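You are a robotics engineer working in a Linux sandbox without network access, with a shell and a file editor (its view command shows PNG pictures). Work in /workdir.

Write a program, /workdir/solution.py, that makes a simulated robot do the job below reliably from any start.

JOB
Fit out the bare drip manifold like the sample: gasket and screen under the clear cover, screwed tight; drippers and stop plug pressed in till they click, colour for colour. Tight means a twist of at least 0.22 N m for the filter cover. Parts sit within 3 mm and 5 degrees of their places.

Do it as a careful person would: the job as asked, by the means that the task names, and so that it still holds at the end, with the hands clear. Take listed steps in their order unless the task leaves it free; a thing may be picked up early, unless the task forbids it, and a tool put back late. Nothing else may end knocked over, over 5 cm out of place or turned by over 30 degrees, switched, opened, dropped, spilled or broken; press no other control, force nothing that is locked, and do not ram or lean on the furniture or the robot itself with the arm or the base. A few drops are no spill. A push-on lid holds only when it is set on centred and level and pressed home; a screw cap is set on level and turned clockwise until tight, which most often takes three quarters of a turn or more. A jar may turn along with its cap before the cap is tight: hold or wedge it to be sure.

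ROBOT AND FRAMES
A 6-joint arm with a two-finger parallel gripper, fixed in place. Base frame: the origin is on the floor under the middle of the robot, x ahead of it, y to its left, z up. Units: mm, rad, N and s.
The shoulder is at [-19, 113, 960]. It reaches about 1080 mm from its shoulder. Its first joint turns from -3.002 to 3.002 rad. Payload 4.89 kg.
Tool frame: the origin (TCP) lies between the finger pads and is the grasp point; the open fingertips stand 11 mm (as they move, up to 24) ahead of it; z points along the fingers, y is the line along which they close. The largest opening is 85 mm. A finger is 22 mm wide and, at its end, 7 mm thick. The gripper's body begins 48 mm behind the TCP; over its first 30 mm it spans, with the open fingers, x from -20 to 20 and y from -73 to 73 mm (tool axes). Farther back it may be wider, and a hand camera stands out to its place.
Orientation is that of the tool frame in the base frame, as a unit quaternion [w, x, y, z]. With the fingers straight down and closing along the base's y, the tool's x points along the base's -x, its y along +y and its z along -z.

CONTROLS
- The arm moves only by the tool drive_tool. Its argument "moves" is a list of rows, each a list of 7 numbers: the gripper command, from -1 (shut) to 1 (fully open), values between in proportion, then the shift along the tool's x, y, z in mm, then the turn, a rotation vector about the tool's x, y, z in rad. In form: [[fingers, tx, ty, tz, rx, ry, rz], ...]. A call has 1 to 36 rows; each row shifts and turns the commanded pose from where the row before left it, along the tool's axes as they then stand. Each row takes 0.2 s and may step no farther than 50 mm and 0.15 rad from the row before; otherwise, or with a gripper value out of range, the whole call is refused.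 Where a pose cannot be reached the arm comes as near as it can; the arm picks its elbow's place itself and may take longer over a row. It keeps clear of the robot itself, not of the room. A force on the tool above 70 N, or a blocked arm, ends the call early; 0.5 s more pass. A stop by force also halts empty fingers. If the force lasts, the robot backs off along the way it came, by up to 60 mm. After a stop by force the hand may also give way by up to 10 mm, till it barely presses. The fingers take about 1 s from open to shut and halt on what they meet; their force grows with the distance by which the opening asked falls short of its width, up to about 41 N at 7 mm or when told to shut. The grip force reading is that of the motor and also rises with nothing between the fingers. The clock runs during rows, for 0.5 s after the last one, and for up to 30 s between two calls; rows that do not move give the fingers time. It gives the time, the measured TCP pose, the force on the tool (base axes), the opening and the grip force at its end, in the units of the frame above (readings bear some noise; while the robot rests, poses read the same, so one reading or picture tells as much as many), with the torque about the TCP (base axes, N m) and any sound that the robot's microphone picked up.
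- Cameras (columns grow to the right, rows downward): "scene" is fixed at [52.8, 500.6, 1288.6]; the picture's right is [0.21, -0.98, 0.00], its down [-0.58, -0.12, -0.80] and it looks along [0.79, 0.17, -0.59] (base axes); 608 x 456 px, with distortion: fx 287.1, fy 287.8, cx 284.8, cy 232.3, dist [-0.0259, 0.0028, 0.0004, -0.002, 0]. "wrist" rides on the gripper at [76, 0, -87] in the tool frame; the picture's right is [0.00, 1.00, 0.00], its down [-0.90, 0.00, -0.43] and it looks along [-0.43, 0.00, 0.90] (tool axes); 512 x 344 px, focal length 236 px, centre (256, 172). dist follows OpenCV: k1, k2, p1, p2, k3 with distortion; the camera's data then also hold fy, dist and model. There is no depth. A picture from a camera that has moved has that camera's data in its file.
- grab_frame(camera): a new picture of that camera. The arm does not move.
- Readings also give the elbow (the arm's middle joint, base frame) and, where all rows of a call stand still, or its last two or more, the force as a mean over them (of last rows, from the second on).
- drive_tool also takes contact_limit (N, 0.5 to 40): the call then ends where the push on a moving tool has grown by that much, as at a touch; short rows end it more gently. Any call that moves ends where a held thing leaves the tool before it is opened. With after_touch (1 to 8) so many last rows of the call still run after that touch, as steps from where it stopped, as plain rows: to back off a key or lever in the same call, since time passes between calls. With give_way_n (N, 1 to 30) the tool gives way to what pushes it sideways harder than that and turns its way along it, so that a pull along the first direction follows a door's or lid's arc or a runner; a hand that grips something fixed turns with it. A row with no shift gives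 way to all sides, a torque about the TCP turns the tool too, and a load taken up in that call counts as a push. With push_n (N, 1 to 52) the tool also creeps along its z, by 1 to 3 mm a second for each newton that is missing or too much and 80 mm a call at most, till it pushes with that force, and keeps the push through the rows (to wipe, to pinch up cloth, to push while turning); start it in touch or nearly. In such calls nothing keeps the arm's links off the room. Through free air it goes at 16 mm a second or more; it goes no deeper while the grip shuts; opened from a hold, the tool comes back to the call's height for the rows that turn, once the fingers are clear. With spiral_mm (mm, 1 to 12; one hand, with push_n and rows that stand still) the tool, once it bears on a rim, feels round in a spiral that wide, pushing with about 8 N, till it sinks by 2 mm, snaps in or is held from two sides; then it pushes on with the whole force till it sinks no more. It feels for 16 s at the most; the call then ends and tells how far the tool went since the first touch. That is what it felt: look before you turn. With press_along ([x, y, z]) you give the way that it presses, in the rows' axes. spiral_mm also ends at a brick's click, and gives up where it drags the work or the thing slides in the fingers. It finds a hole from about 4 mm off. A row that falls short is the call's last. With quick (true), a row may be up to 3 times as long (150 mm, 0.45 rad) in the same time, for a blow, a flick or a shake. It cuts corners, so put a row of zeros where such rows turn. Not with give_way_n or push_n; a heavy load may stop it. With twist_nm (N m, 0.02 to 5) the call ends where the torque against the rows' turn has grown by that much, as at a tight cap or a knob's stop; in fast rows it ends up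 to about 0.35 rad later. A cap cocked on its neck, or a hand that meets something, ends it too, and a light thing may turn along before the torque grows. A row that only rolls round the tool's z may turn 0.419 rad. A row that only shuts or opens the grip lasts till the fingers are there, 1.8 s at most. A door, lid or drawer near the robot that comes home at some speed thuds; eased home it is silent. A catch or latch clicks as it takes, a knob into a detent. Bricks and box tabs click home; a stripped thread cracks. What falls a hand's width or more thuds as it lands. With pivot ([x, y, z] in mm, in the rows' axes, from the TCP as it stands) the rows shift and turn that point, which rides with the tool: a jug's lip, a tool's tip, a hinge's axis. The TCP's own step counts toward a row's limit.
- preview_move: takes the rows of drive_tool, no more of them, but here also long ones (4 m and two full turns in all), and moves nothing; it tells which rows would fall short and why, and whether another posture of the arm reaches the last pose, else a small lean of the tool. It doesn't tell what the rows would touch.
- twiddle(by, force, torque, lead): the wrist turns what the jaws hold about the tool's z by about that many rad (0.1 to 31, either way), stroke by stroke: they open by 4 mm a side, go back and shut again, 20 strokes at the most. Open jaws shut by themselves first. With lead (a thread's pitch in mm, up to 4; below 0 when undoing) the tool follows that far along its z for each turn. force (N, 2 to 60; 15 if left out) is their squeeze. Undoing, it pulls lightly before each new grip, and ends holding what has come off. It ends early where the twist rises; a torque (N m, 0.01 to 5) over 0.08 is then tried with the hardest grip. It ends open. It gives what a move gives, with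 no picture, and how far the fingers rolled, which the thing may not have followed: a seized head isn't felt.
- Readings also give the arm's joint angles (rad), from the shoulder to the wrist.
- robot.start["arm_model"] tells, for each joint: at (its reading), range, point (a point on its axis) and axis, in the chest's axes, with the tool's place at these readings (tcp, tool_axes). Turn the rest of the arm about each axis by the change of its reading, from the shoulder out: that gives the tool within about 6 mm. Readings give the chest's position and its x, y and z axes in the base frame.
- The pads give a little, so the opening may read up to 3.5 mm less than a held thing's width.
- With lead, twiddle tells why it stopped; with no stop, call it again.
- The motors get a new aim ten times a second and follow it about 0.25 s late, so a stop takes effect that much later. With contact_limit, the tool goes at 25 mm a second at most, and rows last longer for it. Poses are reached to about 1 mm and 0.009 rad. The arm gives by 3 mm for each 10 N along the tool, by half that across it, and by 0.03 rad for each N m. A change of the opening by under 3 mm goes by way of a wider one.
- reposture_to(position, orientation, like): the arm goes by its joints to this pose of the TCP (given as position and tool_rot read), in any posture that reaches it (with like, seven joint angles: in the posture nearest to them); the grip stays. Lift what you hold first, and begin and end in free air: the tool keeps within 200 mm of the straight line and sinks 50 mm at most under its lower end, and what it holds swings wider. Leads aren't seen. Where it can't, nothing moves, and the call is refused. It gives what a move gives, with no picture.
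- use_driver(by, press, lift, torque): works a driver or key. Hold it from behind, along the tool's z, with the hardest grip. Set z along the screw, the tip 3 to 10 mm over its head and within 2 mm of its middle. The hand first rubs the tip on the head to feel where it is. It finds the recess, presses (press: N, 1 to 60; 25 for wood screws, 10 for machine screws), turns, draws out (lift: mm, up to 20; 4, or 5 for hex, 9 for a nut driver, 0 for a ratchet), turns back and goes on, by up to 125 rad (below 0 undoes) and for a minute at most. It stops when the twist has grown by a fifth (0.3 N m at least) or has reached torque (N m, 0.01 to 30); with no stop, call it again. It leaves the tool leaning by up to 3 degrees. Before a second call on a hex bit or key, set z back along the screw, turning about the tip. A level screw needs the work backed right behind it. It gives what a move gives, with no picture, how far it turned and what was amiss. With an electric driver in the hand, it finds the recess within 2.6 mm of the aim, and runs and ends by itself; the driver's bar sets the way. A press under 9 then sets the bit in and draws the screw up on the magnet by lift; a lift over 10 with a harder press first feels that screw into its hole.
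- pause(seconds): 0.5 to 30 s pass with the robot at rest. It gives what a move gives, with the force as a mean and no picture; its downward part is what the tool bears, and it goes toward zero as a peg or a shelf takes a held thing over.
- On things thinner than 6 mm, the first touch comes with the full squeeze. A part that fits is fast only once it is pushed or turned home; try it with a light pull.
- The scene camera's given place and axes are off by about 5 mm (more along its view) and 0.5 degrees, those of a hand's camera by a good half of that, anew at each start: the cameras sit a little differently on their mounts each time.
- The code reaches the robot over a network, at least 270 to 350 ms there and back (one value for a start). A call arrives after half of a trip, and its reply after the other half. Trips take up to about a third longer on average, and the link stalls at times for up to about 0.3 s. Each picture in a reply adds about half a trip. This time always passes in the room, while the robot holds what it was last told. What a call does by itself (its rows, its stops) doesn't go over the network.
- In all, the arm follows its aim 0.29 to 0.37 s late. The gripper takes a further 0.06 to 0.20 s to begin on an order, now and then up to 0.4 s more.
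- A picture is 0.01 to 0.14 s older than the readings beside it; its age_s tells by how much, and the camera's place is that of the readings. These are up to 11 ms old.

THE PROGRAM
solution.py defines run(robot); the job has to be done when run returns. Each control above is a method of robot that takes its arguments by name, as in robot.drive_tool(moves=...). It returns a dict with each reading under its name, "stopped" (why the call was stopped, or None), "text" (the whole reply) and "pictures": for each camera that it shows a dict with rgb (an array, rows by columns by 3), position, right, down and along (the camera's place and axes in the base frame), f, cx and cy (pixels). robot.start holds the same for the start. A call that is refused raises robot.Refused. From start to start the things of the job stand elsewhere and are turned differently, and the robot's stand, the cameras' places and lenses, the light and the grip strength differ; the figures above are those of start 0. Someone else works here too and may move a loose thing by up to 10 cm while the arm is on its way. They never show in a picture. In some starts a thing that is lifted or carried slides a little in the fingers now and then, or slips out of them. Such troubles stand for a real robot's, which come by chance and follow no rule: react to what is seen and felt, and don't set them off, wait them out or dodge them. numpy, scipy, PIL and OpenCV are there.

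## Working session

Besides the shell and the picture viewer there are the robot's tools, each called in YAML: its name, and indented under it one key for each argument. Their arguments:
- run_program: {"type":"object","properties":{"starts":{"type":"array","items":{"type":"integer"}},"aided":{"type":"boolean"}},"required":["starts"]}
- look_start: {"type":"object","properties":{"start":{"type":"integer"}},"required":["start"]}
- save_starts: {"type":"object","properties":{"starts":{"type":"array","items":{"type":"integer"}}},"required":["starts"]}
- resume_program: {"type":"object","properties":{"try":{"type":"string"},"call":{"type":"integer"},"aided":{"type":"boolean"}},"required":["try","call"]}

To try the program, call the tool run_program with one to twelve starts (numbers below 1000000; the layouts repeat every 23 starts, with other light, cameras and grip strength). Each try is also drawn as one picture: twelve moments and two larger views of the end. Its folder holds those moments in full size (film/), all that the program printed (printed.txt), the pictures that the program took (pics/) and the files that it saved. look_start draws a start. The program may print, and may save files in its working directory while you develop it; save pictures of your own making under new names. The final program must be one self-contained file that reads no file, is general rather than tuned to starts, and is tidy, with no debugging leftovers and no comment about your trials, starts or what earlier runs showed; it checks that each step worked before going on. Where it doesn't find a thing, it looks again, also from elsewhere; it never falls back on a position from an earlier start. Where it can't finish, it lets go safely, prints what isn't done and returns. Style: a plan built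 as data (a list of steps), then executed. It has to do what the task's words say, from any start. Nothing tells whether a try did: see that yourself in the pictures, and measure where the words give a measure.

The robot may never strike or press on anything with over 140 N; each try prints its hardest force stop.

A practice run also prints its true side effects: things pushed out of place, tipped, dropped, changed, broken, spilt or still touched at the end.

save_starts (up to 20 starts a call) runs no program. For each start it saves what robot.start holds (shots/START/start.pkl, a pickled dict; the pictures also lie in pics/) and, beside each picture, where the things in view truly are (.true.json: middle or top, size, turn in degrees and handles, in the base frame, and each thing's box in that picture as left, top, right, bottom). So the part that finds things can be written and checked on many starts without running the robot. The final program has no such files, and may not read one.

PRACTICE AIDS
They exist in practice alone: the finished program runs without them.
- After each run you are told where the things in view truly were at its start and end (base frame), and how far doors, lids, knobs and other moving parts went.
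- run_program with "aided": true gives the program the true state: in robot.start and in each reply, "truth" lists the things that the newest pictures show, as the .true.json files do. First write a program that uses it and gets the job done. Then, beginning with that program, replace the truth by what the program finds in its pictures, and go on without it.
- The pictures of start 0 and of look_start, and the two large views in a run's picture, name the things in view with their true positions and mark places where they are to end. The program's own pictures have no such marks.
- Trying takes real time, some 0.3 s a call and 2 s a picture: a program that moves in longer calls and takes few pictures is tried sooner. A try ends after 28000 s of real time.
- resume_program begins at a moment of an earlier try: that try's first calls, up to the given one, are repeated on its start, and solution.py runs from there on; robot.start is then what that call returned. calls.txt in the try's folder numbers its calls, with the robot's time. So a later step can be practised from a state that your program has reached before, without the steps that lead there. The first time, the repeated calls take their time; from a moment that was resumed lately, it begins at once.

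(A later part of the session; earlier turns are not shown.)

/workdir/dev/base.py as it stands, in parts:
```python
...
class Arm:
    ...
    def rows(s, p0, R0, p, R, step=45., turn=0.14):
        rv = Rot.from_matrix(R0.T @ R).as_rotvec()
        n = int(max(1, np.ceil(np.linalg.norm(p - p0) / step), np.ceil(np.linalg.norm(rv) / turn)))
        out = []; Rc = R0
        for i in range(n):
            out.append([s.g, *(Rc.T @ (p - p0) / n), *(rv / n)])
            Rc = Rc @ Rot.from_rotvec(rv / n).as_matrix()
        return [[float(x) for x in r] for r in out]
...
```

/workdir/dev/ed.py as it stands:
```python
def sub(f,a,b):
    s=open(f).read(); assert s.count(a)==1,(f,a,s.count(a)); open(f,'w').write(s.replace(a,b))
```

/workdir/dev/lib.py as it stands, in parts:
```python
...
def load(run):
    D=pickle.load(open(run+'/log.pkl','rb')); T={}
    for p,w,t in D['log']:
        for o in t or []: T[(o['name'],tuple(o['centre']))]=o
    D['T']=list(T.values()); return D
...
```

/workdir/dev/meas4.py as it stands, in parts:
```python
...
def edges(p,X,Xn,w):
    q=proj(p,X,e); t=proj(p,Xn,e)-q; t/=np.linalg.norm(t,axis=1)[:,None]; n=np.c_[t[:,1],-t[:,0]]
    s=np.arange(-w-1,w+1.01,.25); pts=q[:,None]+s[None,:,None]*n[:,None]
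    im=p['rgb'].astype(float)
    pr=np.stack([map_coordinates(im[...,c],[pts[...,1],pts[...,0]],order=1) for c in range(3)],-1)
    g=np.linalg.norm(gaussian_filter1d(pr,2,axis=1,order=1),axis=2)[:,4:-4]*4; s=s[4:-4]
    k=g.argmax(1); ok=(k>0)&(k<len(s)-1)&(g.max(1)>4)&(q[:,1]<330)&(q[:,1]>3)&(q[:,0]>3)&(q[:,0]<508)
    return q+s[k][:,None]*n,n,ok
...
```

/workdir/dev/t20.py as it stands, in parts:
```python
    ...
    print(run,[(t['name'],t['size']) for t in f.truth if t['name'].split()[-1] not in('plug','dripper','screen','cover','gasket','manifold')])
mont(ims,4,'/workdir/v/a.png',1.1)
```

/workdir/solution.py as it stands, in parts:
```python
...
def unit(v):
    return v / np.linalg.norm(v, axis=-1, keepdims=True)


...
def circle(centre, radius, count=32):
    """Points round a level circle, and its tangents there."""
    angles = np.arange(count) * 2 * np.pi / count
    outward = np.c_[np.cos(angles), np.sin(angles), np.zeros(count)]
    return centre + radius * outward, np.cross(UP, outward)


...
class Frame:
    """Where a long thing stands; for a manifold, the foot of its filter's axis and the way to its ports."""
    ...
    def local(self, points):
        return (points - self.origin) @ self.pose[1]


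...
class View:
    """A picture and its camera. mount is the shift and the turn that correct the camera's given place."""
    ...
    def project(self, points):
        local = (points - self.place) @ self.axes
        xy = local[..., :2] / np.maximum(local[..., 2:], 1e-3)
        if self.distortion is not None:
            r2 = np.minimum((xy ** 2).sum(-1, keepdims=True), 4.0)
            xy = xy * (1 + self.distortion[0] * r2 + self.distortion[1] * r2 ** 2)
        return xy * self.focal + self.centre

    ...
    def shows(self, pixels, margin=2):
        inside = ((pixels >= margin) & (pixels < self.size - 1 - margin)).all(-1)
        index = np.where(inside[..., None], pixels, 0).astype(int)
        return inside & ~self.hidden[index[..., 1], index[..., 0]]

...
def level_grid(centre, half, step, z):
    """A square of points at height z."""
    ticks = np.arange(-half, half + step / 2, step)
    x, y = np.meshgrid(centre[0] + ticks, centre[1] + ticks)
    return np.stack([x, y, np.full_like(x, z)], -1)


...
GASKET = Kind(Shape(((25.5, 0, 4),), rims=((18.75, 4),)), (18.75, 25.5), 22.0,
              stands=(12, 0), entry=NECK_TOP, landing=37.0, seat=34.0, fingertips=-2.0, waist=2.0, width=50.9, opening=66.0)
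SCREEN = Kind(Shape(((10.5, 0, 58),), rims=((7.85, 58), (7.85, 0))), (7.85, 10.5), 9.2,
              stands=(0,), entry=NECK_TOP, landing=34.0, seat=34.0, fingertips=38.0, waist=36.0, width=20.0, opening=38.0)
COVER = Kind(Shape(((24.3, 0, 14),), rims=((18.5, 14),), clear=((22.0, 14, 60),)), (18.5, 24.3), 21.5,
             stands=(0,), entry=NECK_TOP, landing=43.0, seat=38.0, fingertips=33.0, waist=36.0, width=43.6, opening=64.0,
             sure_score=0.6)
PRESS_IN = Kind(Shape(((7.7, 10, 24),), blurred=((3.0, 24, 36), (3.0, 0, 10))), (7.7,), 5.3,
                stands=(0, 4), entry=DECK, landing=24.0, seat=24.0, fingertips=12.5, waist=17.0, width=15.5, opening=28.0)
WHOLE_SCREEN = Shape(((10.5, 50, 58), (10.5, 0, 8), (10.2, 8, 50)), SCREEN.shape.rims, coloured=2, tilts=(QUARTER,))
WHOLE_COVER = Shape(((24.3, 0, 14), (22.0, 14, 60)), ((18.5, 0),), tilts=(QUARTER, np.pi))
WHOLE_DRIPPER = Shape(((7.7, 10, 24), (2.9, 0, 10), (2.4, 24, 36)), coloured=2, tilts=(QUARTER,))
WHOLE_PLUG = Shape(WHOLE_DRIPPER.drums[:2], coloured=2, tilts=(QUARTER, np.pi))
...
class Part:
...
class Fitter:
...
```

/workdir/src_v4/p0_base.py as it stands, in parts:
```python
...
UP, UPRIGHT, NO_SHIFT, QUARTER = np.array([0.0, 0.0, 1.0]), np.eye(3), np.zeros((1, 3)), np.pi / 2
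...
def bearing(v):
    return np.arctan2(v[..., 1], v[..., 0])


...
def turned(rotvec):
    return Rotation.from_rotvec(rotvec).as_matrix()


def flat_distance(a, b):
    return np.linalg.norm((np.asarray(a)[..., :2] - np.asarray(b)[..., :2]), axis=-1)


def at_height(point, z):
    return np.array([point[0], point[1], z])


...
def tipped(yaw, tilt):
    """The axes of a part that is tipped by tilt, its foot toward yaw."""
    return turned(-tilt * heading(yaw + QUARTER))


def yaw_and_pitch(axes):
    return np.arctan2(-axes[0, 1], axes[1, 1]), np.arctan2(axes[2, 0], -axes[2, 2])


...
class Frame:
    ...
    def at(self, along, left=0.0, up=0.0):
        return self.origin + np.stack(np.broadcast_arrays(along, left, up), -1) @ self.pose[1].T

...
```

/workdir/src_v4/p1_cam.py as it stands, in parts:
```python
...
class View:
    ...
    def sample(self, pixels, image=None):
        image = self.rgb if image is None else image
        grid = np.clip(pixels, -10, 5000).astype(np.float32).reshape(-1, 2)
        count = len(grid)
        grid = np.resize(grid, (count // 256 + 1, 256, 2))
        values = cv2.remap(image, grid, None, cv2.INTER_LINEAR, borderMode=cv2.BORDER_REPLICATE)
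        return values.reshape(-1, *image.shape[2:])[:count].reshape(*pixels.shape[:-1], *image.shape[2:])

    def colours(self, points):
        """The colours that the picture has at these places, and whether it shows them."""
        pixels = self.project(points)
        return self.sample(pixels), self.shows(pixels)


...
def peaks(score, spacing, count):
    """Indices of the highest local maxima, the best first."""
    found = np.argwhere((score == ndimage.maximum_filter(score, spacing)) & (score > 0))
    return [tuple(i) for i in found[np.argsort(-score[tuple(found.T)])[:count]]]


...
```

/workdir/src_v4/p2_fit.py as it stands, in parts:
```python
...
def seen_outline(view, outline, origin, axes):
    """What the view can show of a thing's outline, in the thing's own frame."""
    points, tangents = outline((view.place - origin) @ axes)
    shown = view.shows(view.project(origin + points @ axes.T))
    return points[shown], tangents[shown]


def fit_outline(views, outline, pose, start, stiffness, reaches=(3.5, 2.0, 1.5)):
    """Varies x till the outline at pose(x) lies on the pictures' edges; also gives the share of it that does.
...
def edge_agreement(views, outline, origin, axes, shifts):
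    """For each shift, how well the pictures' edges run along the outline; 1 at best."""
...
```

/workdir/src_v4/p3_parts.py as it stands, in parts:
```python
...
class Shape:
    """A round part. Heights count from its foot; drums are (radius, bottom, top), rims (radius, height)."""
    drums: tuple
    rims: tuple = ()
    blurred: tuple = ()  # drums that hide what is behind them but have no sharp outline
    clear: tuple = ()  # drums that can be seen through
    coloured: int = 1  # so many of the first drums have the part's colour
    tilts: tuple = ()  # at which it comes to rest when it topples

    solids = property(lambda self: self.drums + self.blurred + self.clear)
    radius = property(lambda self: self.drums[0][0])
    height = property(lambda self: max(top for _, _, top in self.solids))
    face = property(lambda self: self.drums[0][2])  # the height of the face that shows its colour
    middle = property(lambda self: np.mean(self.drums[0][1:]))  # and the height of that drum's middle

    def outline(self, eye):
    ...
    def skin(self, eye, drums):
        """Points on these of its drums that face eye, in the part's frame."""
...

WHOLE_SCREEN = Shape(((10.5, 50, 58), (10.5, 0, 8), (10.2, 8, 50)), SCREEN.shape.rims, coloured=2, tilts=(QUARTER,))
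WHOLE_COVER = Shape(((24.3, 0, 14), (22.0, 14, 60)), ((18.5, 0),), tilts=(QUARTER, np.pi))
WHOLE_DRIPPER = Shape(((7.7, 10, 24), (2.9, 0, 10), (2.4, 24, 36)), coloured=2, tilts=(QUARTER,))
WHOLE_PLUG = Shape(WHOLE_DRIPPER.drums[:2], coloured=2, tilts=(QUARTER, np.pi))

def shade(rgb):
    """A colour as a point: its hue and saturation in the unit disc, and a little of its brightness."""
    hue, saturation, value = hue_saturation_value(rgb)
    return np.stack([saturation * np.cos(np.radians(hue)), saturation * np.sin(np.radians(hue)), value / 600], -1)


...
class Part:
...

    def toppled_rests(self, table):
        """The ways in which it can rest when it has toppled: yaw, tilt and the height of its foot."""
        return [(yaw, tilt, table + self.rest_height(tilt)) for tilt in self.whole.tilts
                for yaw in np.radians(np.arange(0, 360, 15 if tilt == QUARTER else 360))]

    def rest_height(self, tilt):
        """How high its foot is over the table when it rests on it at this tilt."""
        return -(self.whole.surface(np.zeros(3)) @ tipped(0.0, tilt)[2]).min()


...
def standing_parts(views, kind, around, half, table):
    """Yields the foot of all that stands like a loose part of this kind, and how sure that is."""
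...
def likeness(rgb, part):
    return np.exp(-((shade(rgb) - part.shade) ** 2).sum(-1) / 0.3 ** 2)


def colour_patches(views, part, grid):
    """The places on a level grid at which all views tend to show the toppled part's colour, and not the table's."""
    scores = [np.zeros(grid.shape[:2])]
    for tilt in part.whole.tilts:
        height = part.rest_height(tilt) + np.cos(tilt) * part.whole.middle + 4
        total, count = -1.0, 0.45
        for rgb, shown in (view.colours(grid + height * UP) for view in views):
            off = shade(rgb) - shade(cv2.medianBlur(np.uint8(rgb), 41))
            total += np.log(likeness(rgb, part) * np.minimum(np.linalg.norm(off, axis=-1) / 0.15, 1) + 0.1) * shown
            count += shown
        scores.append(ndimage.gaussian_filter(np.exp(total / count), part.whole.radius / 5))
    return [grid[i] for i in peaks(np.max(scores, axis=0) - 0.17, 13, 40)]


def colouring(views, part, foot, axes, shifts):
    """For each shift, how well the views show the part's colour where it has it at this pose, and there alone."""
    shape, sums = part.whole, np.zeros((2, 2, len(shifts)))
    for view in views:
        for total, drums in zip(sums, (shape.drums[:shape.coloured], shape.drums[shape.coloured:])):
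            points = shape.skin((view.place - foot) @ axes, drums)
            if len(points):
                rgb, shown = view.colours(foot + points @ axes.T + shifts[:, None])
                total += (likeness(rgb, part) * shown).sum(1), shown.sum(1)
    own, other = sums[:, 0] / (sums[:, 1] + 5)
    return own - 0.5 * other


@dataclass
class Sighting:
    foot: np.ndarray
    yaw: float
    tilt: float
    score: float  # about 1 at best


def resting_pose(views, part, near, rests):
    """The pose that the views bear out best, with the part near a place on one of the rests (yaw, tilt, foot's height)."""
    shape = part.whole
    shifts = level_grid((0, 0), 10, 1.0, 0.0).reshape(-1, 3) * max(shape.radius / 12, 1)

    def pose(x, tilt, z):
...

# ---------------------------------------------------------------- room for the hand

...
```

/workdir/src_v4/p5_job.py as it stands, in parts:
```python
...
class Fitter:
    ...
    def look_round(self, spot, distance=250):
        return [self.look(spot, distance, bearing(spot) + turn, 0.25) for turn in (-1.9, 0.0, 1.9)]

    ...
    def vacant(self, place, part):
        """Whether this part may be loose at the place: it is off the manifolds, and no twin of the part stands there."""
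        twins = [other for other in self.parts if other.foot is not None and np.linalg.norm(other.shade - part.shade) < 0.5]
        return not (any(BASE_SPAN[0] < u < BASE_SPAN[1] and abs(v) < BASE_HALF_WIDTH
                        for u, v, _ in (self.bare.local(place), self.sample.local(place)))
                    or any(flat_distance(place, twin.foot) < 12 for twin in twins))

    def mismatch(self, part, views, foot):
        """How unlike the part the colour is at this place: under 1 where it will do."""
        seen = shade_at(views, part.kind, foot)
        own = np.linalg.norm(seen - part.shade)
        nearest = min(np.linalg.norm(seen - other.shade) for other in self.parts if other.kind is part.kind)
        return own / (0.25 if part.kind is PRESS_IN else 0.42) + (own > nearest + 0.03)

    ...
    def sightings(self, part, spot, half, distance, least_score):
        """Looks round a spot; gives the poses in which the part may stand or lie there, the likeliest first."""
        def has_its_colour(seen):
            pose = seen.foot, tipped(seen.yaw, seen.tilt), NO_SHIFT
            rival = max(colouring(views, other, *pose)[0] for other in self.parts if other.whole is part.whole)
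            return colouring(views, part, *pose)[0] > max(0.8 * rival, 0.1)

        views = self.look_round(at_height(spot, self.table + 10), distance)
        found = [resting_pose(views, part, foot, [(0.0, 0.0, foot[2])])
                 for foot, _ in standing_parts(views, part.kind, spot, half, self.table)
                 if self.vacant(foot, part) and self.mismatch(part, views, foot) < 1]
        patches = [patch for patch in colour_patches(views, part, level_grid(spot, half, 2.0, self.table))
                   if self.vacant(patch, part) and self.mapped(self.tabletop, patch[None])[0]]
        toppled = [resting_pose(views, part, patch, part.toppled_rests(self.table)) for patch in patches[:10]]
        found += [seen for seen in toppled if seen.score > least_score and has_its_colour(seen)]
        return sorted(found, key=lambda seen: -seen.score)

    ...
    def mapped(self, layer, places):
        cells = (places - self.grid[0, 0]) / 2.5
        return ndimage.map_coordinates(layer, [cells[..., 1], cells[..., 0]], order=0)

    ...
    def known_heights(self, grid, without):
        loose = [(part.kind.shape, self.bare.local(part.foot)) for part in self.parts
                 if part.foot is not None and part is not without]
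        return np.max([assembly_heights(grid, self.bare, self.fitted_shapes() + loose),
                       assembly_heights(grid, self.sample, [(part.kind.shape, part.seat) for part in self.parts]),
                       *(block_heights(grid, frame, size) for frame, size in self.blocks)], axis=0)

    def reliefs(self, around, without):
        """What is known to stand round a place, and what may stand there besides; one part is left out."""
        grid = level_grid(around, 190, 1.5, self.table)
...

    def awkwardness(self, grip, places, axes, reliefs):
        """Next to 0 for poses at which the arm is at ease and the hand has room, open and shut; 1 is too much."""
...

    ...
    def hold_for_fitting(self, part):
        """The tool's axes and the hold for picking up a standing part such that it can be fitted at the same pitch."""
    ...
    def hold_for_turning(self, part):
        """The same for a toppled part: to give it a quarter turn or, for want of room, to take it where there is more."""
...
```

```bash
cd /workdir && cp src_v4/solution_final_032.txt solution.py && cat > dev/drops.py <<'E'
"""loads the recorded drops as Fitters"""
import sys,glob,pickle,time,os
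SRC=os.environ.get('SRC','src')
exec(''.join(open(f).read() for f in sorted(glob.glob('/workdir/%s/p?_*.py'%SRC))))
np.set_printoptions(suppress=True,precision=1,linewidth=200)
class Rb: start={'gripper_width':28,'position':[0,0,0],'tool_rot':[0,0,1,0]}
def fitter(D):
    S=D['state']; f=Fitter(Rb); f.mount,f.table=S['mount'],S['table']; f.tabletop,f.clutter=S['tabletop'].copy(),S['clutter'].copy()
    f.bare,f.sample=Frame(*S['bare']),Frame(*S['sample']); f.blocks=[(Frame(*b),s) for b,s in S['blocks']]
    f.grid=level_grid(S['grid_centre'],480,2.5,f.table)
    K={'gasket':(GASKET,GASKET.shape),'screen':(SCREEN,WHOLE_SCREEN),'cover':(COVER,WHOLE_COVER),'stop':(PRESS_IN,WHOLE_PLUG),'dripper':(PRESS_IN,WHOLE_DRIPPER)}
    for p in S['parts']:
        k,w=K[p['name'].split()[0]]
        f.parts.append(Part(p['name'],k,p['along'],p['shade'],w,foot=p['foot'],fitted=p['fitted'],last_seen=p['last_seen']))
    return f,[p for p in f.parts if p.name==D['name']][0]
def all_drops(pat='033_*'):
    for run in sorted(glob.glob('/workdir/runs/'+pat)):
        if not os.path.exists(run+'/drops.pkl'): continue
        for i,D in enumerate(pickle.load(open(run+'/drops.pkl','rb'))):
            yield run.split('_start')[-1]+'.%d'%i,D
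def views(D,k): return [View(*r) for r in D[k]]
E
cat > dev/d1.py <<'E'
exec(open('/workdir/dev/drops.py').read())
tiles=[]
for name,D in all_drops():
    T=D['truth']
    if not T or not D['near']: continue
    f,part=fitter(D); V=views(D,'near'); c=np.array(T['centre']); L=f.bare.local(c)
    if abs(L[1])>66 and abs(L[2]-part.whole.radius)<2.5: continue
    if abs(L[1])<2 and T['tilt']<3: continue
    best=max(V,key=lambda v:v.shows(v.project(c[None]))[0]*unit(v.place-c)[2])
    p=best.project(c); s=110*part.whole.height/36*0.9 if part.kind is not PRESS_IN else 100
    t=cv2.resize(cv2.getRectSubPix(np.uint8(best.rgb[...,::-1]),(int(s),int(s)),tuple(map(float,p))),(170,170),interpolation=cv2.INTER_CUBIC)
    cv2.putText(t,'%s t%d z%d'%(name,T['tilt'],L[2]),(2,12),0,.42,(255,255,255),1); cv2.circle(t,(85,85),2,(0,255,0),-1); tiles.append(t)
print(len(tiles))
while len(tiles)%9: tiles.append(tiles[0]*0)
cv2.imwrite('/workdir/v/a.png',np.vstack([np.hstack(tiles[i:i+9]) for i in range(0,len(tiles),9)]))
E
python dev/d1.py
```

```text
58
```

View /workdir/v/a.png

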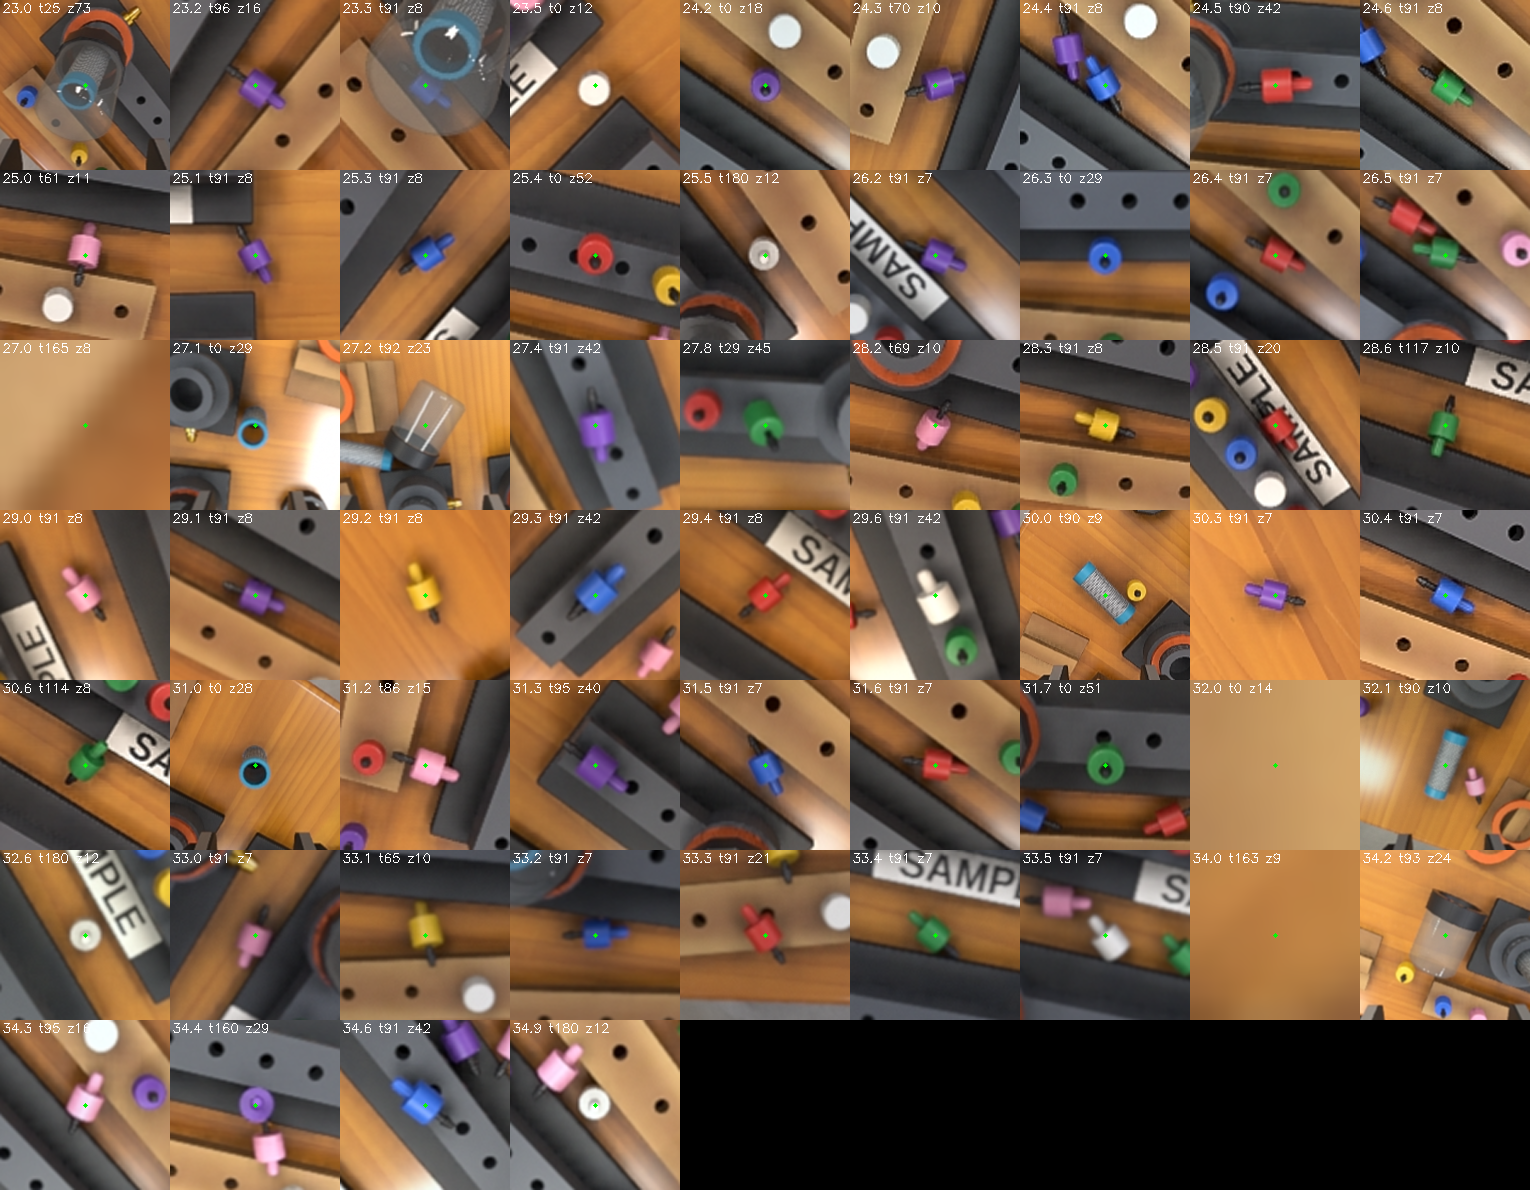

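```bash
cd /workdir && cat > dev/d2.py <<'E'
exec(open('/workdir/dev/drops.py').read())
from multiprocessing import Pool
def one(a):
    name,D=a
    T=D['truth']
    if not T or not D['near']: return None
    f,part=fitter(D); V=views(D,'near'); c=np.array(T['centre']); L=f.bare.local(c)
    if abs(L[1])<2 and T['tilt']<3: return None
    f.look_round=lambda *a: V
    t=time.time(); S=f.sightings(part,c,30+part.whole.height,200,0.5); t=time.time()-t
    o='%s %s %s t%d '%(name,part.name[:4],np.round(L),T['tilt'])
    if S:
        s=S[0]; part.foot,part.yaw,part.tilt=s.foot,s.yaw,s.tilt
        mid=s.foot+part.whole.height/2*part.axes[:,2]
        axes,hold=f.hold_for_turning(part) if part.tilt else f.hold_for_fitting(part)
        aw=f.awkwardness(hold,part.foot-axes@hold.foot,axes,f.reliefs(part.foot,part))
        o+='| err %.1f tilt %.0f sc %.2f %s aw %.1f'%(np.linalg.norm(mid-c),np.degrees(s.tilt),s.score,'ends' if hold.across else 'p%.0f'%np.degrees(yaw_and_pitch(axes)[1]),aw)
    return o+' %.0fs'%t
with Pool(2) as p:
    for o in p.imap(one,all_drops()):
        if o: print(o)
E
OMP_NUM_THREADS=1 python dev/d2.py
```

```text
23.0 cove [  8. -18.  73.] t25  6s
23.2 drip [156. -51.  16.] t96 | err 8.5 tilt 90 sc 0.62 p-30 aw 8.0 2s
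23.3 drip [ 21. -46.   8.] t91 | err 0.6 tilt 90 sc 0.64 ends aw 16.8 2s
23.5 stop [208.  51.  12.] t0 | err 0.3 tilt 0 sc 1.37 p0 aw 0.0 1s
24.2 drip [128. -56.  18.] t0 | err 0.4 tilt 0 sc 1.05 p10 aw 0.3 2s
24.3 drip [149. -53.  10.] t70  8s
24.4 drip [130. -46.   8.] t91 | err 0.8 tilt 90 sc 0.83 ends aw 11.1 2s
24.5 drip [46. -2. 42.] t90  11s
24.6 drip [ 85. -54.   8.] t91 | err 0.9 tilt 90 sc 0.86 ends aw 2.0 2s
25.0 drip [168. -52.  11.] t61 | err 3.7 tilt 90 sc 0.66 p0 aw 2.7 5s
25.1 drip [213.  57.   8.] t91 | err 0.7 tilt 90 sc 0.94 p10 aw 7.5 2s
25.3 drip [55. 47.  8.] t91 | err 0.5 tilt 90 sc 0.89 ends aw 7.9 3s
25.4 drip [111.   9.  52.] t0  7s
25.5 stop [ 16. -48.  12.] t180 | err 0.3 tilt 180 sc 1.10 p0 aw 6.2 2s
26.0 cove [-107.  178.   23.] t92 | err 1.4 tilt 90 sc 0.83 ends aw 0.2 4s
26.2 drip [85. 63.  8.] t91 | err 1.6 tilt 90 sc 0.76 ends aw 18.2 2s
26.3 drip [ 69. -27.  30.] t0  2s
26.4 drip [ 56. -55.   8.] t91 | err 0.8 tilt 90 sc 0.87 ends aw 8.6 11s
26.5 drip [ 27. -52.   8.] t91 | err 0.6 tilt 90 sc 0.82 ends aw 15.9 2s
27.0 gask [-109.  -66.    8.] t165 | err 6.0 tilt 0 sc 1.13 p0 aw 0.0 0s
27.1 scre [-50.  16.  29.] t0 | err 0.8 tilt 0 sc 1.15 p0 aw 0.1 2s
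27.2 cove [-78.  15.  23.] t92 | err 1.4 tilt 90 sc 0.82 p0 aw 0.0 8s
27.4 drip [156.  -3.  42.] t91  0s
27.5 drip [  25. -131.    8.] t91 | err 0.7 tilt 90 sc 0.81 p-30 aw 0.7 9s
27.8 drip [51.  5. 45.] t29  1s
28.0 scre [ -65. -135.   10.] t90 | err 1.0 tilt 90 sc 0.88 ends aw 2.6 2s
28.1 cove [-131.  145.   24.] t93 | err 1.3 tilt 90 sc 0.80 ends aw 0.0 4s
28.2 drip [ 27. -44.  10.] t69 | err 3.1 tilt 90 sc 0.66 p-30 aw 3.3 8s
28.3 drip [109. -48.   8.] t91 | err 0.8 tilt 90 sc 0.85 ends aw 10.8 10s
28.5 drip [117.  90.  20.] t91  9s
28.6 drip [58. 47. 10.] t117 | err 3.0 tilt 90 sc 0.58 p0 aw 4.4 3s
29.0 drip [169.  57.   8.] t91 | err 0.7 tilt 90 sc 0.95 ends aw 2.0 3s
29.1 drip [101. -43.   8.] t91 | err 0.8 tilt 90 sc 0.85 ends aw 12.0 2s
29.2 drip [279.   2.   8.] t91 | err 0.6 tilt 90 sc 0.90 p0 aw 0.0 13s
29.3 drip [166.   1.  42.] t91  1s
29.4 drip [82. 60.  8.] t91 | err 0.6 tilt 90 sc 0.81 p0 aw 0.9 5s
29.6 stop [85.  4. 42.] t91  0s
30.0 scre [-84.   0.  10.] t90 | err 2.0 tilt 90 sc 0.74 p0 aw 1.7 4s
30.2 drip [ 152. -112.    8.] t91 | err 1.0 tilt 90 sc 0.95 ends aw 5.6 9s
30.3 drip [425. -30.   8.] t91 | err 0.4 tilt 90 sc 0.96 p-30 aw 0.0 2s
30.4 drip [135. -45.   8.] t91 | err 0.6 tilt 90 sc 0.89 ends aw 6.6 3s
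30.6 drip [60. 58.  9.] t114 | err 1.6 tilt 90 sc 0.64 p-30 aw 1.3 3s
31.0 scre [-94.  31.  29.] t0 | err 0.4 tilt 0 sc 1.22 p0 aw 0.0 2s
31.2 drip [175. -48.  16.] t86 | err 8.5 tilt 90 sc 0.61 p0 aw 5.8 6s
31.3 drip [198.   1.  41.] t95  1s
31.5 drip [ 18. -52.   8.] t91 | err 0.4 tilt 90 sc 0.83 ends aw 15.9 2s
31.6 drip [ 99. -48.   8.] t91 | err 0.6 tilt 90 sc 0.76 p0 aw 17.6 9s
31.7 drip [57. -8. 52.] t0  1s
32.0 gask [-104.  -92.   14.] t0 | err 0.4 tilt 0 sc 1.32 p0 aw 0.1 0s
32.1 scre [-79.  -5.  10.] t90 | err 0.7 tilt 90 sc 0.88 p-30 aw 1.1 4s
32.3 drip [126. -67.   8.] t91 | err 0.9 tilt 90 sc 0.89 ends aw 3.5 8s
32.6 stop [155.  53.  12.] t180 | err 0.9 tilt 180 sc 1.13 p-30 aw 3.5 2s
33.0 drip [30. 60.  8.] t91 | err 0.5 tilt 90 sc 0.85 ends aw 9.6 4s
33.1 drip [123. -53.  11.] t65 | err 3.6 tilt 90 sc 0.68 p0 aw 4.4 7s
33.2 drip [ 33. -44.   8.] t91 | err 1.0 tilt 90 sc 0.83 ends aw 6.9 2s
33.3 drip [117. -94.  22.] t91 | err 1.1 tilt 0 sc 0.52 p0 aw 0.0 8s
33.4 drip [107.  46.   8.] t91 | err 0.5 tilt 90 sc 0.70 ends aw 15.0 2s
33.5 stop [59. 49.  8.] t91 | err 0.4 tilt 90 sc 1.00 ends aw 13.4 2s
34.0 gask [-62.  77.   9.] t163 | err 5.0 tilt 0 sc 1.08 p0 aw 0.2 0s
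34.2 cove [-66.  -9.  24.] t93 | err 1.6 tilt 90 sc 0.80 p-30 aw 6.0 7s
34.3 drip [117. -45.  16.] t95 | err 8.5 tilt 90 sc 0.56 p0 aw 13.4 5s
34.4 drip [104. -22.  29.] t160  2s
34.6 drip [127.   7.  42.] t91  1s
34.8 drip [  86. -112.    8.] t91 | err 0.8 tilt 90 sc 0.89 ends aw 0.3 2s
34.9 stop [ 90. -48.  12.] t180 | err 0.9 tilt 180 sc 1.03 p-30 aw 8.0 3s
```

```bash
cd /workdir && cat dev/ed.py && python - <<'E'
exec(open('dev/ed.py').read())
P='src/p3_parts.py'; J='src/p5_job.py'
s=open(P).read()
a=s.index('def colour_patches'); b=s.index('# ---------------------------------------------------------------- room for the hand')
s=s[:a]+'''def colour_patches(views, part, grid):
    """The places on a grid over the ground at which all views tend to show the part's colour, and not the ground's."""
    scores = []
    for tilt in part.whole.tilts:
        height = part.rest_height(tilt) + np.cos(tilt) * part.whole.middle + 4
        total, count = -1.0, 0.45
        for rgb, shown in (view.colours(grid + height * UP) for view in views):
            off = shade(rgb) - shade(cv2.medianBlur(np.uint8(rgb), 41))
            total += np.log(likeness(rgb, part) * np.minimum(np.linalg.norm(off, axis=-1) / 0.15, 1) + 0.1) * shown
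            count += shown
        scores.append(ndimage.gaussian_filter(np.exp(total / count), part.whole.radius / 5))
    return [grid[i] for i in peaks(np.max(scores, axis=0) - 0.17, 13, 40)]


def colouring(views, part, foot, axes, shifts):
    """For each shift, how well the views show the part's colour where it has it at this pose, and there alone."""
    shape, sums = part.whole, np.zeros((2, 2, len(shifts)))
    for view in views:
        for total, drums in zip(sums, (shape.drums[:shape.coloured], shape.drums[shape.coloured:])):
            points = shape.skin((view.place - foot) @ axes, drums)
            if len(points):
                rgb, shown = view.colours(foot + points @ axes.T + shifts[:, None])
                total += (likeness(rgb, part) * shown).sum(1), shown.sum(1)
    own, other = sums[:, 0] / (sums[:, 1] + 5)
    return own - 0.5 * other


def pose_scores(views, part, foot, axes, shifts=NO_SHIFT):
    """For each shift, how well the views bear out the part at this pose; about 1 at best."""
    return edge_agreement(views, part.whole.outline, foot, axes, shifts) + 0.5 * colouring(views, part, foot, axes, shifts)


@dataclass
class Sighting:
    foot: np.ndarray
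    yaw: float
    tilt: float
    score: float


def fit_freely(views, part, middle, axes):
    """The pose near the given one at which the part's outline lies on the pictures' edges."""
    def pose(x):
        turn = axes @ turned([*x[3:], 0.0])
        return x[:3] - part.whole.middle * turn[:, 2], turn

    x, _ = fit_outline(views, part.whole.outline, pose, [*middle, 0.0, 0.0], STIFF, (2.5, 1.5))
    foot, turn = pose(x)
    return Sighting(foot, bearing(-turn[:, 2]), np.arccos(np.clip(turn[2, 2], -1, 1)), pose_scores(views, part, foot, turn)[0])

STIFF = [0.1, 0.1, 0.5, 3, 3]
def resting_pose(views, part, near, ground):
    """The pose that the views bear out best, with the part let down on the ground near a place; ground gives heights."""
    shape, guesses = part.whole, []
    spots = level_grid(near, 0.75 * shape.radius, shape.radius / 8, 0.0).reshape(-1, 3)
    surface = shape.surface(-shape.middle * UP)
    uneven = np.ptp(ground(level_grid(near, shape.height, 2.0, 0.0))) > 1
    for tilt in np.linspace(0, np.pi, 9) if uneven else shape.tilts:
        for yaw in np.linspace(0, 2 * np.pi, int(1 + 23.5 * np.sin(tilt)), endpoint=False):
            axes = tipped(yaw, tilt)
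            points = surface @ axes.T
            middles = spots + (ground(spots[:, None] + points) - points[:, 2]).max(1)[:, None] * UP
            foot = middles[0] - shape.middle * axes[:, 2]
            score = pose_scores(views, part, foot, axes, middles - middles[0])
            guesses.append((score.max(), middles[score.argmax()], axes))
    best = sorted(guesses, key=lambda guess: -guess[0])[:6]
    return max((fit_freely(views, part, middle, axes) for _, middle, axes in best), key=lambda sighting: sighting.score)


'''+s[b:]
open(P,'w').write(s)
sub(P,'''    tilts: tuple = ()  # at which it comes to rest when it topples''','''    tilts: tuple = (0.0,)  # at which it can rest on a level surface''')
sub(P,'coloured=2, tilts=(QUARTER,))\nWHOLE_COVER','coloured=2, tilts=(0.0, QUARTER))\nWHOLE_COVER')
sub(P,'((18.5, 0),), tilts=(QUARTER, np.pi))','((18.5, 0),), tilts=(0.0, QUARTER, np.pi))')
sub(P,'coloured=2, tilts=(QUARTER,))\nWHOLE_PLUG','coloured=2, tilts=(0.0, QUARTER))\nWHOLE_PLUG')
sub(P,'coloured=2, tilts=(QUARTER, np.pi))','coloured=2, tilts=(0.0, QUARTER, np.pi))')
s=open(P).read()
a=s.index('    def toppled_rests'); b=s.index('    def rest_height')
open(P,'w').write(s[:a]+s[b:])
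s=open(J).read()
a=s.index('        views = self.look_round(at_height(spot, self.table + 10), distance)'); b=s.index('        found += [seen for seen in toppled')
s=s[:a]+'''        def ground(points):
            cells = np.moveaxis(points[..., 1::-1] - grid[0, 0, 1::-1], -1, 0)
            return ndimage.map_coordinates(heights, cells, order=0, mode="nearest")

        views = self.look_round(at_height(spot, self.table + 10), distance)
        found = [Sighting(foot, 0.0, 0.0, pose_scores(views, part, foot, UPRIGHT)[0])
                 for foot, _ in standing_parts(views, part.kind, spot, half, self.table)
                 if self.vacant(foot, part) and self.mismatch(part, views, foot) < 1]
        grid = level_grid(spot, half, 1.0, 0.0)
        heights = self.table + self.known_heights(grid, part)
        patches = [patch for patch in colour_patches(views, part, (grid + heights[..., None] * UP)[::2, ::2])
                   if self.no_twin(patch, part) and self.mapped(self.tabletop, patch[None])[0]]
        toppled = [resting_pose(views, part, patch, ground) for patch in patches[:6]]
'''+s[b:]
open(J,'w').write(s)
sub(J,'''    def mismatch(self''','''    def no_twin(self, place, part):
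        twins = [other for other in self.parts if np.linalg.norm(other.shade - part.shade) < 0.5]
        places = [self.sample.at(twin.along) for twin in twins] + [self.bare.at(twin.along) for twin in twins if twin.fitted]
        places += [twin.foot for twin in twins if twin.foot is not None]
        return flat_distance(places, place).min() > part.whole.radius + 4

    def mismatch(self''')
E
cat > dev/d3.py <<'E'
exec(open('/workdir/dev/drops.py').read())
from multiprocessing import Pool
K=sys.argv[1]; ONLY=sys.argv[2:]
def one(a):
    name,D=a
    T=D['truth']
    if not T or not D['near'] or (ONLY and name not in ONLY): return None
    f,part=fitter(D); V=views(D,K); c=np.array(T['centre']); L=f.bare.local(c)
    if abs(L[1])<2 and T['tilt']<3: return None
    f.look_round=lambda *a: V
    t=time.time(); S=f.sightings(part,*((c,30+part.whole.height,200,0.4) if K=='near' else (part.last_seen,220,290,0.4))); t=time.time()-t
    o='%s %s t%d z%d '%(name,part.name[:4],T['tilt'],L[2])
    for k,s in enumerate(S[:4]):
        mid=s.foot+part.whole.height/2*tipped(s.yaw,s.tilt)[:,2]; e=flat_distance(mid,c)
        if k==0 or e>5 or e<5 and all(flat_distance(q.foot,s.foot)>5 for q in S[:k]): o+='| e%.1f dz%.1f t%.0f s%.2f '%(e,mid[2]-c[2],np.degrees(s.tilt),s.score)
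    return o+' %.0fs'%t,name,S
R={}
with Pool(2) as p:
    for o in p.imap(one,all_drops()):
        if o: print(o[0],flush=True); R[o[1]]=[vars(s) for s in o[2]]
if not ONLY: pickle.dump(R,open('/workdir/dev/found_%s.pkl'%K,'wb'))
E
OMP_NUM_THREADS=1 timeout 560 python dev/d3.py near
```

```text
def sub(f,a,b):
    s=open(f).read(); assert s.count(a)==1,(f,a,s.count(a)); open(f,'w').write(s.replace(a,b))
23.0 cove t25 z73 | e141.3 dz-36.7 t62 s0.54 | e60.7 dz-6.1 t68 s0.53 | e68.4 dz-16.5 t113 s0.51  16s
23.2 drip t96 z16 | e0.9 dz-0.0 t95 s0.94 | e1.9 dz1.9 t0 s0.50  8s
23.3 drip t91 z8 | e0.4 dz-0.9 t90 s0.65  7s
23.5 stop t0 z12 | e0.3 dz-0.1 t0 s1.37 | e34.9 dz8.0 t44 s0.73 | e43.7 dz7.1 t47 s0.69  13s
24.2 drip t0 z18 | e0.2 dz-4.4 t179 s1.15  12s
24.3 drip t70 z10 | e92.8 dz2.5 t114 s0.55 | e35.6 dz7.0 t74 s0.43 | e32.6 dz5.5 t74 s0.40  15s
24.4 drip t91 z8 | e0.7 dz-0.5 t93 s0.85  3s
24.5 drip t90 z42 | e0.7 dz0.1 t86 s0.94 | e61.7 dz-24.9 t91 s0.42 | e41.6 dz-28.1 t93 s0.41  19s
24.6 drip t91 z8 | e0.6 dz-0.7 t90 s0.85  18s
25.0 drip t61 z11 | e1.3 dz2.2 t60 s0.76  15s
25.1 drip t91 z8 | e0.6 dz-0.3 t90 s0.93  12s
25.3 drip t91 z8 | e0.3 dz0.4 t84 s0.95  3s
25.4 drip t0 z52 | e0.2 dz-1.2 t1 s1.11 | e68.0 dz-31.5 t88 s0.44 | e51.0 dz-32.7 t93 s0.44  15s
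25.5 stop t180 z12 | e2.4 dz-7.3 t16 s1.16 | e37.6 dz88.6 t87 s0.45 | e51.9 dz32.8 t26 s0.44  12s
26.0 cove t92 z22 | e0.3 dz-1.0 t92 s0.95 | e136.5 dz41.1 t157 s0.51 | e39.9 dz11.1 t68 s0.44  6s
26.2 drip t91 z7 | e0.8 dz0.4 t95 s0.85  14s
26.3 drip t0 z29 | e0.5 dz-3.9 t179 s1.18  5s
26.4 drip t91 z7 | e0.8 dz-0.7 t91 s0.89  15s
26.5 drip t91 z7 | e0.5 dz-0.9 t87 s0.89  3s
27.0 gask t165 z8 | e0.2 dz0.2 t15 s1.29  0s
27.1 scre t0 z29 | e0.7 dz-0.3 t0 s1.15 | e85.1 dz100.6 t159 s0.49  16s
27.2 cove t92 z23 | e0.5 dz-0.6 t92 s0.89 | e87.0 dz2.8 t89 s0.61 | e91.0 dz39.6 t135 s0.51  10s
27.4 drip t91 z42 | e0.7 dz-0.8 t91 s0.89  5s
27.5 drip t91 z8 | e0.4 dz-0.5 t96 s0.84 | e86.9 dz4.4 t70 s0.47 | e50.3 dz11.9 t89 s0.41  14s
27.8 drip t29 z45 | e0.6 dz0.9 t25 s0.92 | e97.0 dz-8.8 t113 s0.52  6s
28.0 scre t90 z10 | e0.9 dz-0.7 t91 s0.88  6s
28.1 cove t93 z24 | e0.6 dz-1.7 t93 s0.92 | e123.4 dz30.6 t133 s0.55  9s
28.2 drip t69 z10 | e0.4 dz-0.5 t68 s0.86  16s
28.3 drip t91 z8 | e1.2 dz0.7 t84 s0.87 | e28.9 dz7.7 t82 s0.49 | e89.8 dz2.0 t117 s0.49 | e61.1 dz6.8 t157 s0.45  19s
28.5 drip t91 z20 | e0.9 dz-1.2 t91 s0.76  15s
28.6 drip t117 z10 | e1.1 dz-0.6 t119 s0.95  4s
29.0 drip t91 z8 | e0.4 dz-1.0 t91 s0.95 | e43.3 dz7.5 t90 s0.42 | e35.7 dz19.8 t156 s0.41  16s
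29.1 drip t91 z8 | e0.5 dz0.1 t92 s0.85  3s
29.2 drip t91 z8 | e0.4 dz-1.2 t93 s0.91  10s
29.3 drip t91 z42 | e0.4 dz-0.9 t88 s0.94  3s
29.4 drip t91 z8 | e0.2 dz-0.5 t91 s0.81  14s
29.6 stop t91 z42 | e0.8 dz-0.1 t92 s1.12 | e23.0 dz-4.7 t77 s0.55 | e45.2 dz-5.8 t76 s0.52  7s
30.0 scre t90 z9 | e0.3 dz-1.3 t90 s0.85 | e1.5 dz-1.4 t90 s0.80 | e115.5 dz115.4 t179 s0.41  11s
30.2 drip t91 z7 | e0.9 dz-0.8 t91 s0.95  10s
30.3 drip t91 z7 | e0.4 dz-0.1 t89 s0.96  1s
30.4 drip t91 z7 | e0.8 dz-0.3 t91 s0.89  3s
30.6 drip t114 z8 | e1.0 dz0.1 t116 s0.87  4s
31.0 scre t0 z28 | e0.4 dz0.0 t0 s1.22  8s
31.2 drip t86 z15 | e0.2 dz1.9 t84 s0.98 | e1.9 dz2.0 t0 s0.59  14s
31.3 drip t95 z40 | e0.2 dz1.0 t96 s1.01  6s
31.5 drip t91 z7 | e0.9 dz0.6 t86 s0.88  2s
31.6 drip t91 z7 | e0.5 dz-0.6 t91 s0.76 | e28.3 dz7.9 t74 s0.44 | e79.9 dz8.8 t89 s0.41  15s
31.7 drip t0 z51 | e0.4 dz-4.1 t179 s1.04  15s
32.0 gask t0 z14 | e0.1 dz0.5 t1 s1.32  0s
32.1 scre t90 z10 | e1.5 dz-0.2 t91 s0.58 | e0.8 dz-0.2 t90 s0.55  16s
32.3 drip t91 z8 | e0.5 dz0.2 t88 s0.89 | e61.8 dz20.9 t73 s0.48  14s
32.6 stop t180 z12 | e0.3 dz-8.0 t1 s1.33 | e24.8 dz5.2 t41 s0.80 | e52.3 dz23.6 t67 s0.60 | e76.8 dz13.8 t112 s0.51  10s
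33.0 drip t91 z7 | e0.6 dz-0.4 t91 s0.85  14s
33.1 drip t65 z10 | e0.9 dz-0.9 t70 s0.79 | e94.4 dz0.7 t116 s0.58 | e41.5 dz5.7 t76 s0.44 | e79.2 dz-4.4 t67 s0.42  13s
33.2 drip t91 z7 | e0.7 dz-0.6 t91 s0.84  5s
33.3 drip t91 z21 | e0.3 dz-0.9 t91 s0.81 | e1.1 dz0.2 t0 s0.53 | e54.6 dz-11.8 t67 s0.42 | e71.5 dz-15.4 t88 s0.41  13s
33.4 drip t91 z7 | e1.0 dz1.6 t82 s0.74  3s
33.5 stop t91 z7 | e5.7 dz-4.1 t3 s1.13 | e36.5 dz9.0 t59 s0.79 | e47.1 dz34.4 t91 s0.61 | e59.1 dz32.9 t90 s0.51  12s
34.0 gask t163 z9 | e0.4 dz0.0 t17 s1.30  0s
34.2 cove t93 z24 | e0.7 dz-0.8 t93 s0.90 | e81.2 dz38.7 t133 s0.57 | e124.5 dz36.3 t111 s0.53 | e131.2 dz20.6 t157 s0.51  12s
34.3 drip t95 z16 | e0.6 dz-0.4 t177 s0.87  15s
34.4 drip t160 z29 | e0.7 dz0.9 t162 s1.15  10s
34.6 drip t91 z42 | e0.2 dz-0.9 t89 s0.91  5s
34.8 drip t91 z8 | e0.7 dz-0.3 t89 s0.90  7s
34.9 stop t180 z12 | e0.7 dz-7.7 t5 s1.35 | e27.0 dz-1.5 t9 s0.88 | e59.7 dz24.3 t66 s0.61 | e77.7 dz-0.8 t104 s0.51  10s
```

```bash
cd /workdir && cat > dev/d4.py <<'E'
exec(open('/workdir/dev/drops.py').read())
K=sys.argv[1]; R=pickle.load(open('/workdir/dev/found_%s.pkl'%K,'rb')); want=[a.split(':') for a in sys.argv[2:]]
DD=dict(all_drops()); rows=[]
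for name,k in want:
    D=DD[name]; f,part=fitter(D); V=views(D,K); s=Sighting(**R[name][int(k)]); ax=tipped(s.yaw,s.tilt); tiles=[]
    mid=s.foot+part.whole.height/2*ax[:,2]
    for v in V:
        p=v.project(mid); n=64 if part.kind is PRESS_IN else 128; z=192/n
        t=cv2.resize(cv2.getRectSubPix(np.uint8(v.rgb[...,::-1]),(n,n),tuple(map(float,p))),(192,192),interpolation=cv2.INTER_CUBIC)
        pts,_=seen_outline(v,part.whole.outline,s.foot,ax)
        for q in (v.project(s.foot+pts@ax.T)-p)*z+95.5: cv2.circle(t,tuple(int(round(x)) for x in q),1,(0,255,0),-1)
        tiles.append(t)
    t=np.hstack(tiles); cv2.putText(t,'%s t%.0f s%.2f c%.2f'%(name,np.degrees(s.tilt),s.score,colouring(V,part,s.foot,ax,NO_SHIFT)[0]),(2,14),0,.5,(255,255,0),1); rows.append(t)
if len(rows)%2: rows.append(rows[0]*0)
cv2.imwrite('/workdir/v/a.png',np.vstack([np.hstack(rows[i:i+2]) for i in range(0,len(rows),2)]))
E
python dev/d4.py near 34.3:0 33.5:0 33.5:1 32.6:1 34.9:1 23.5:2 32.1:0 26.3:0
```

```text
(no output)
```

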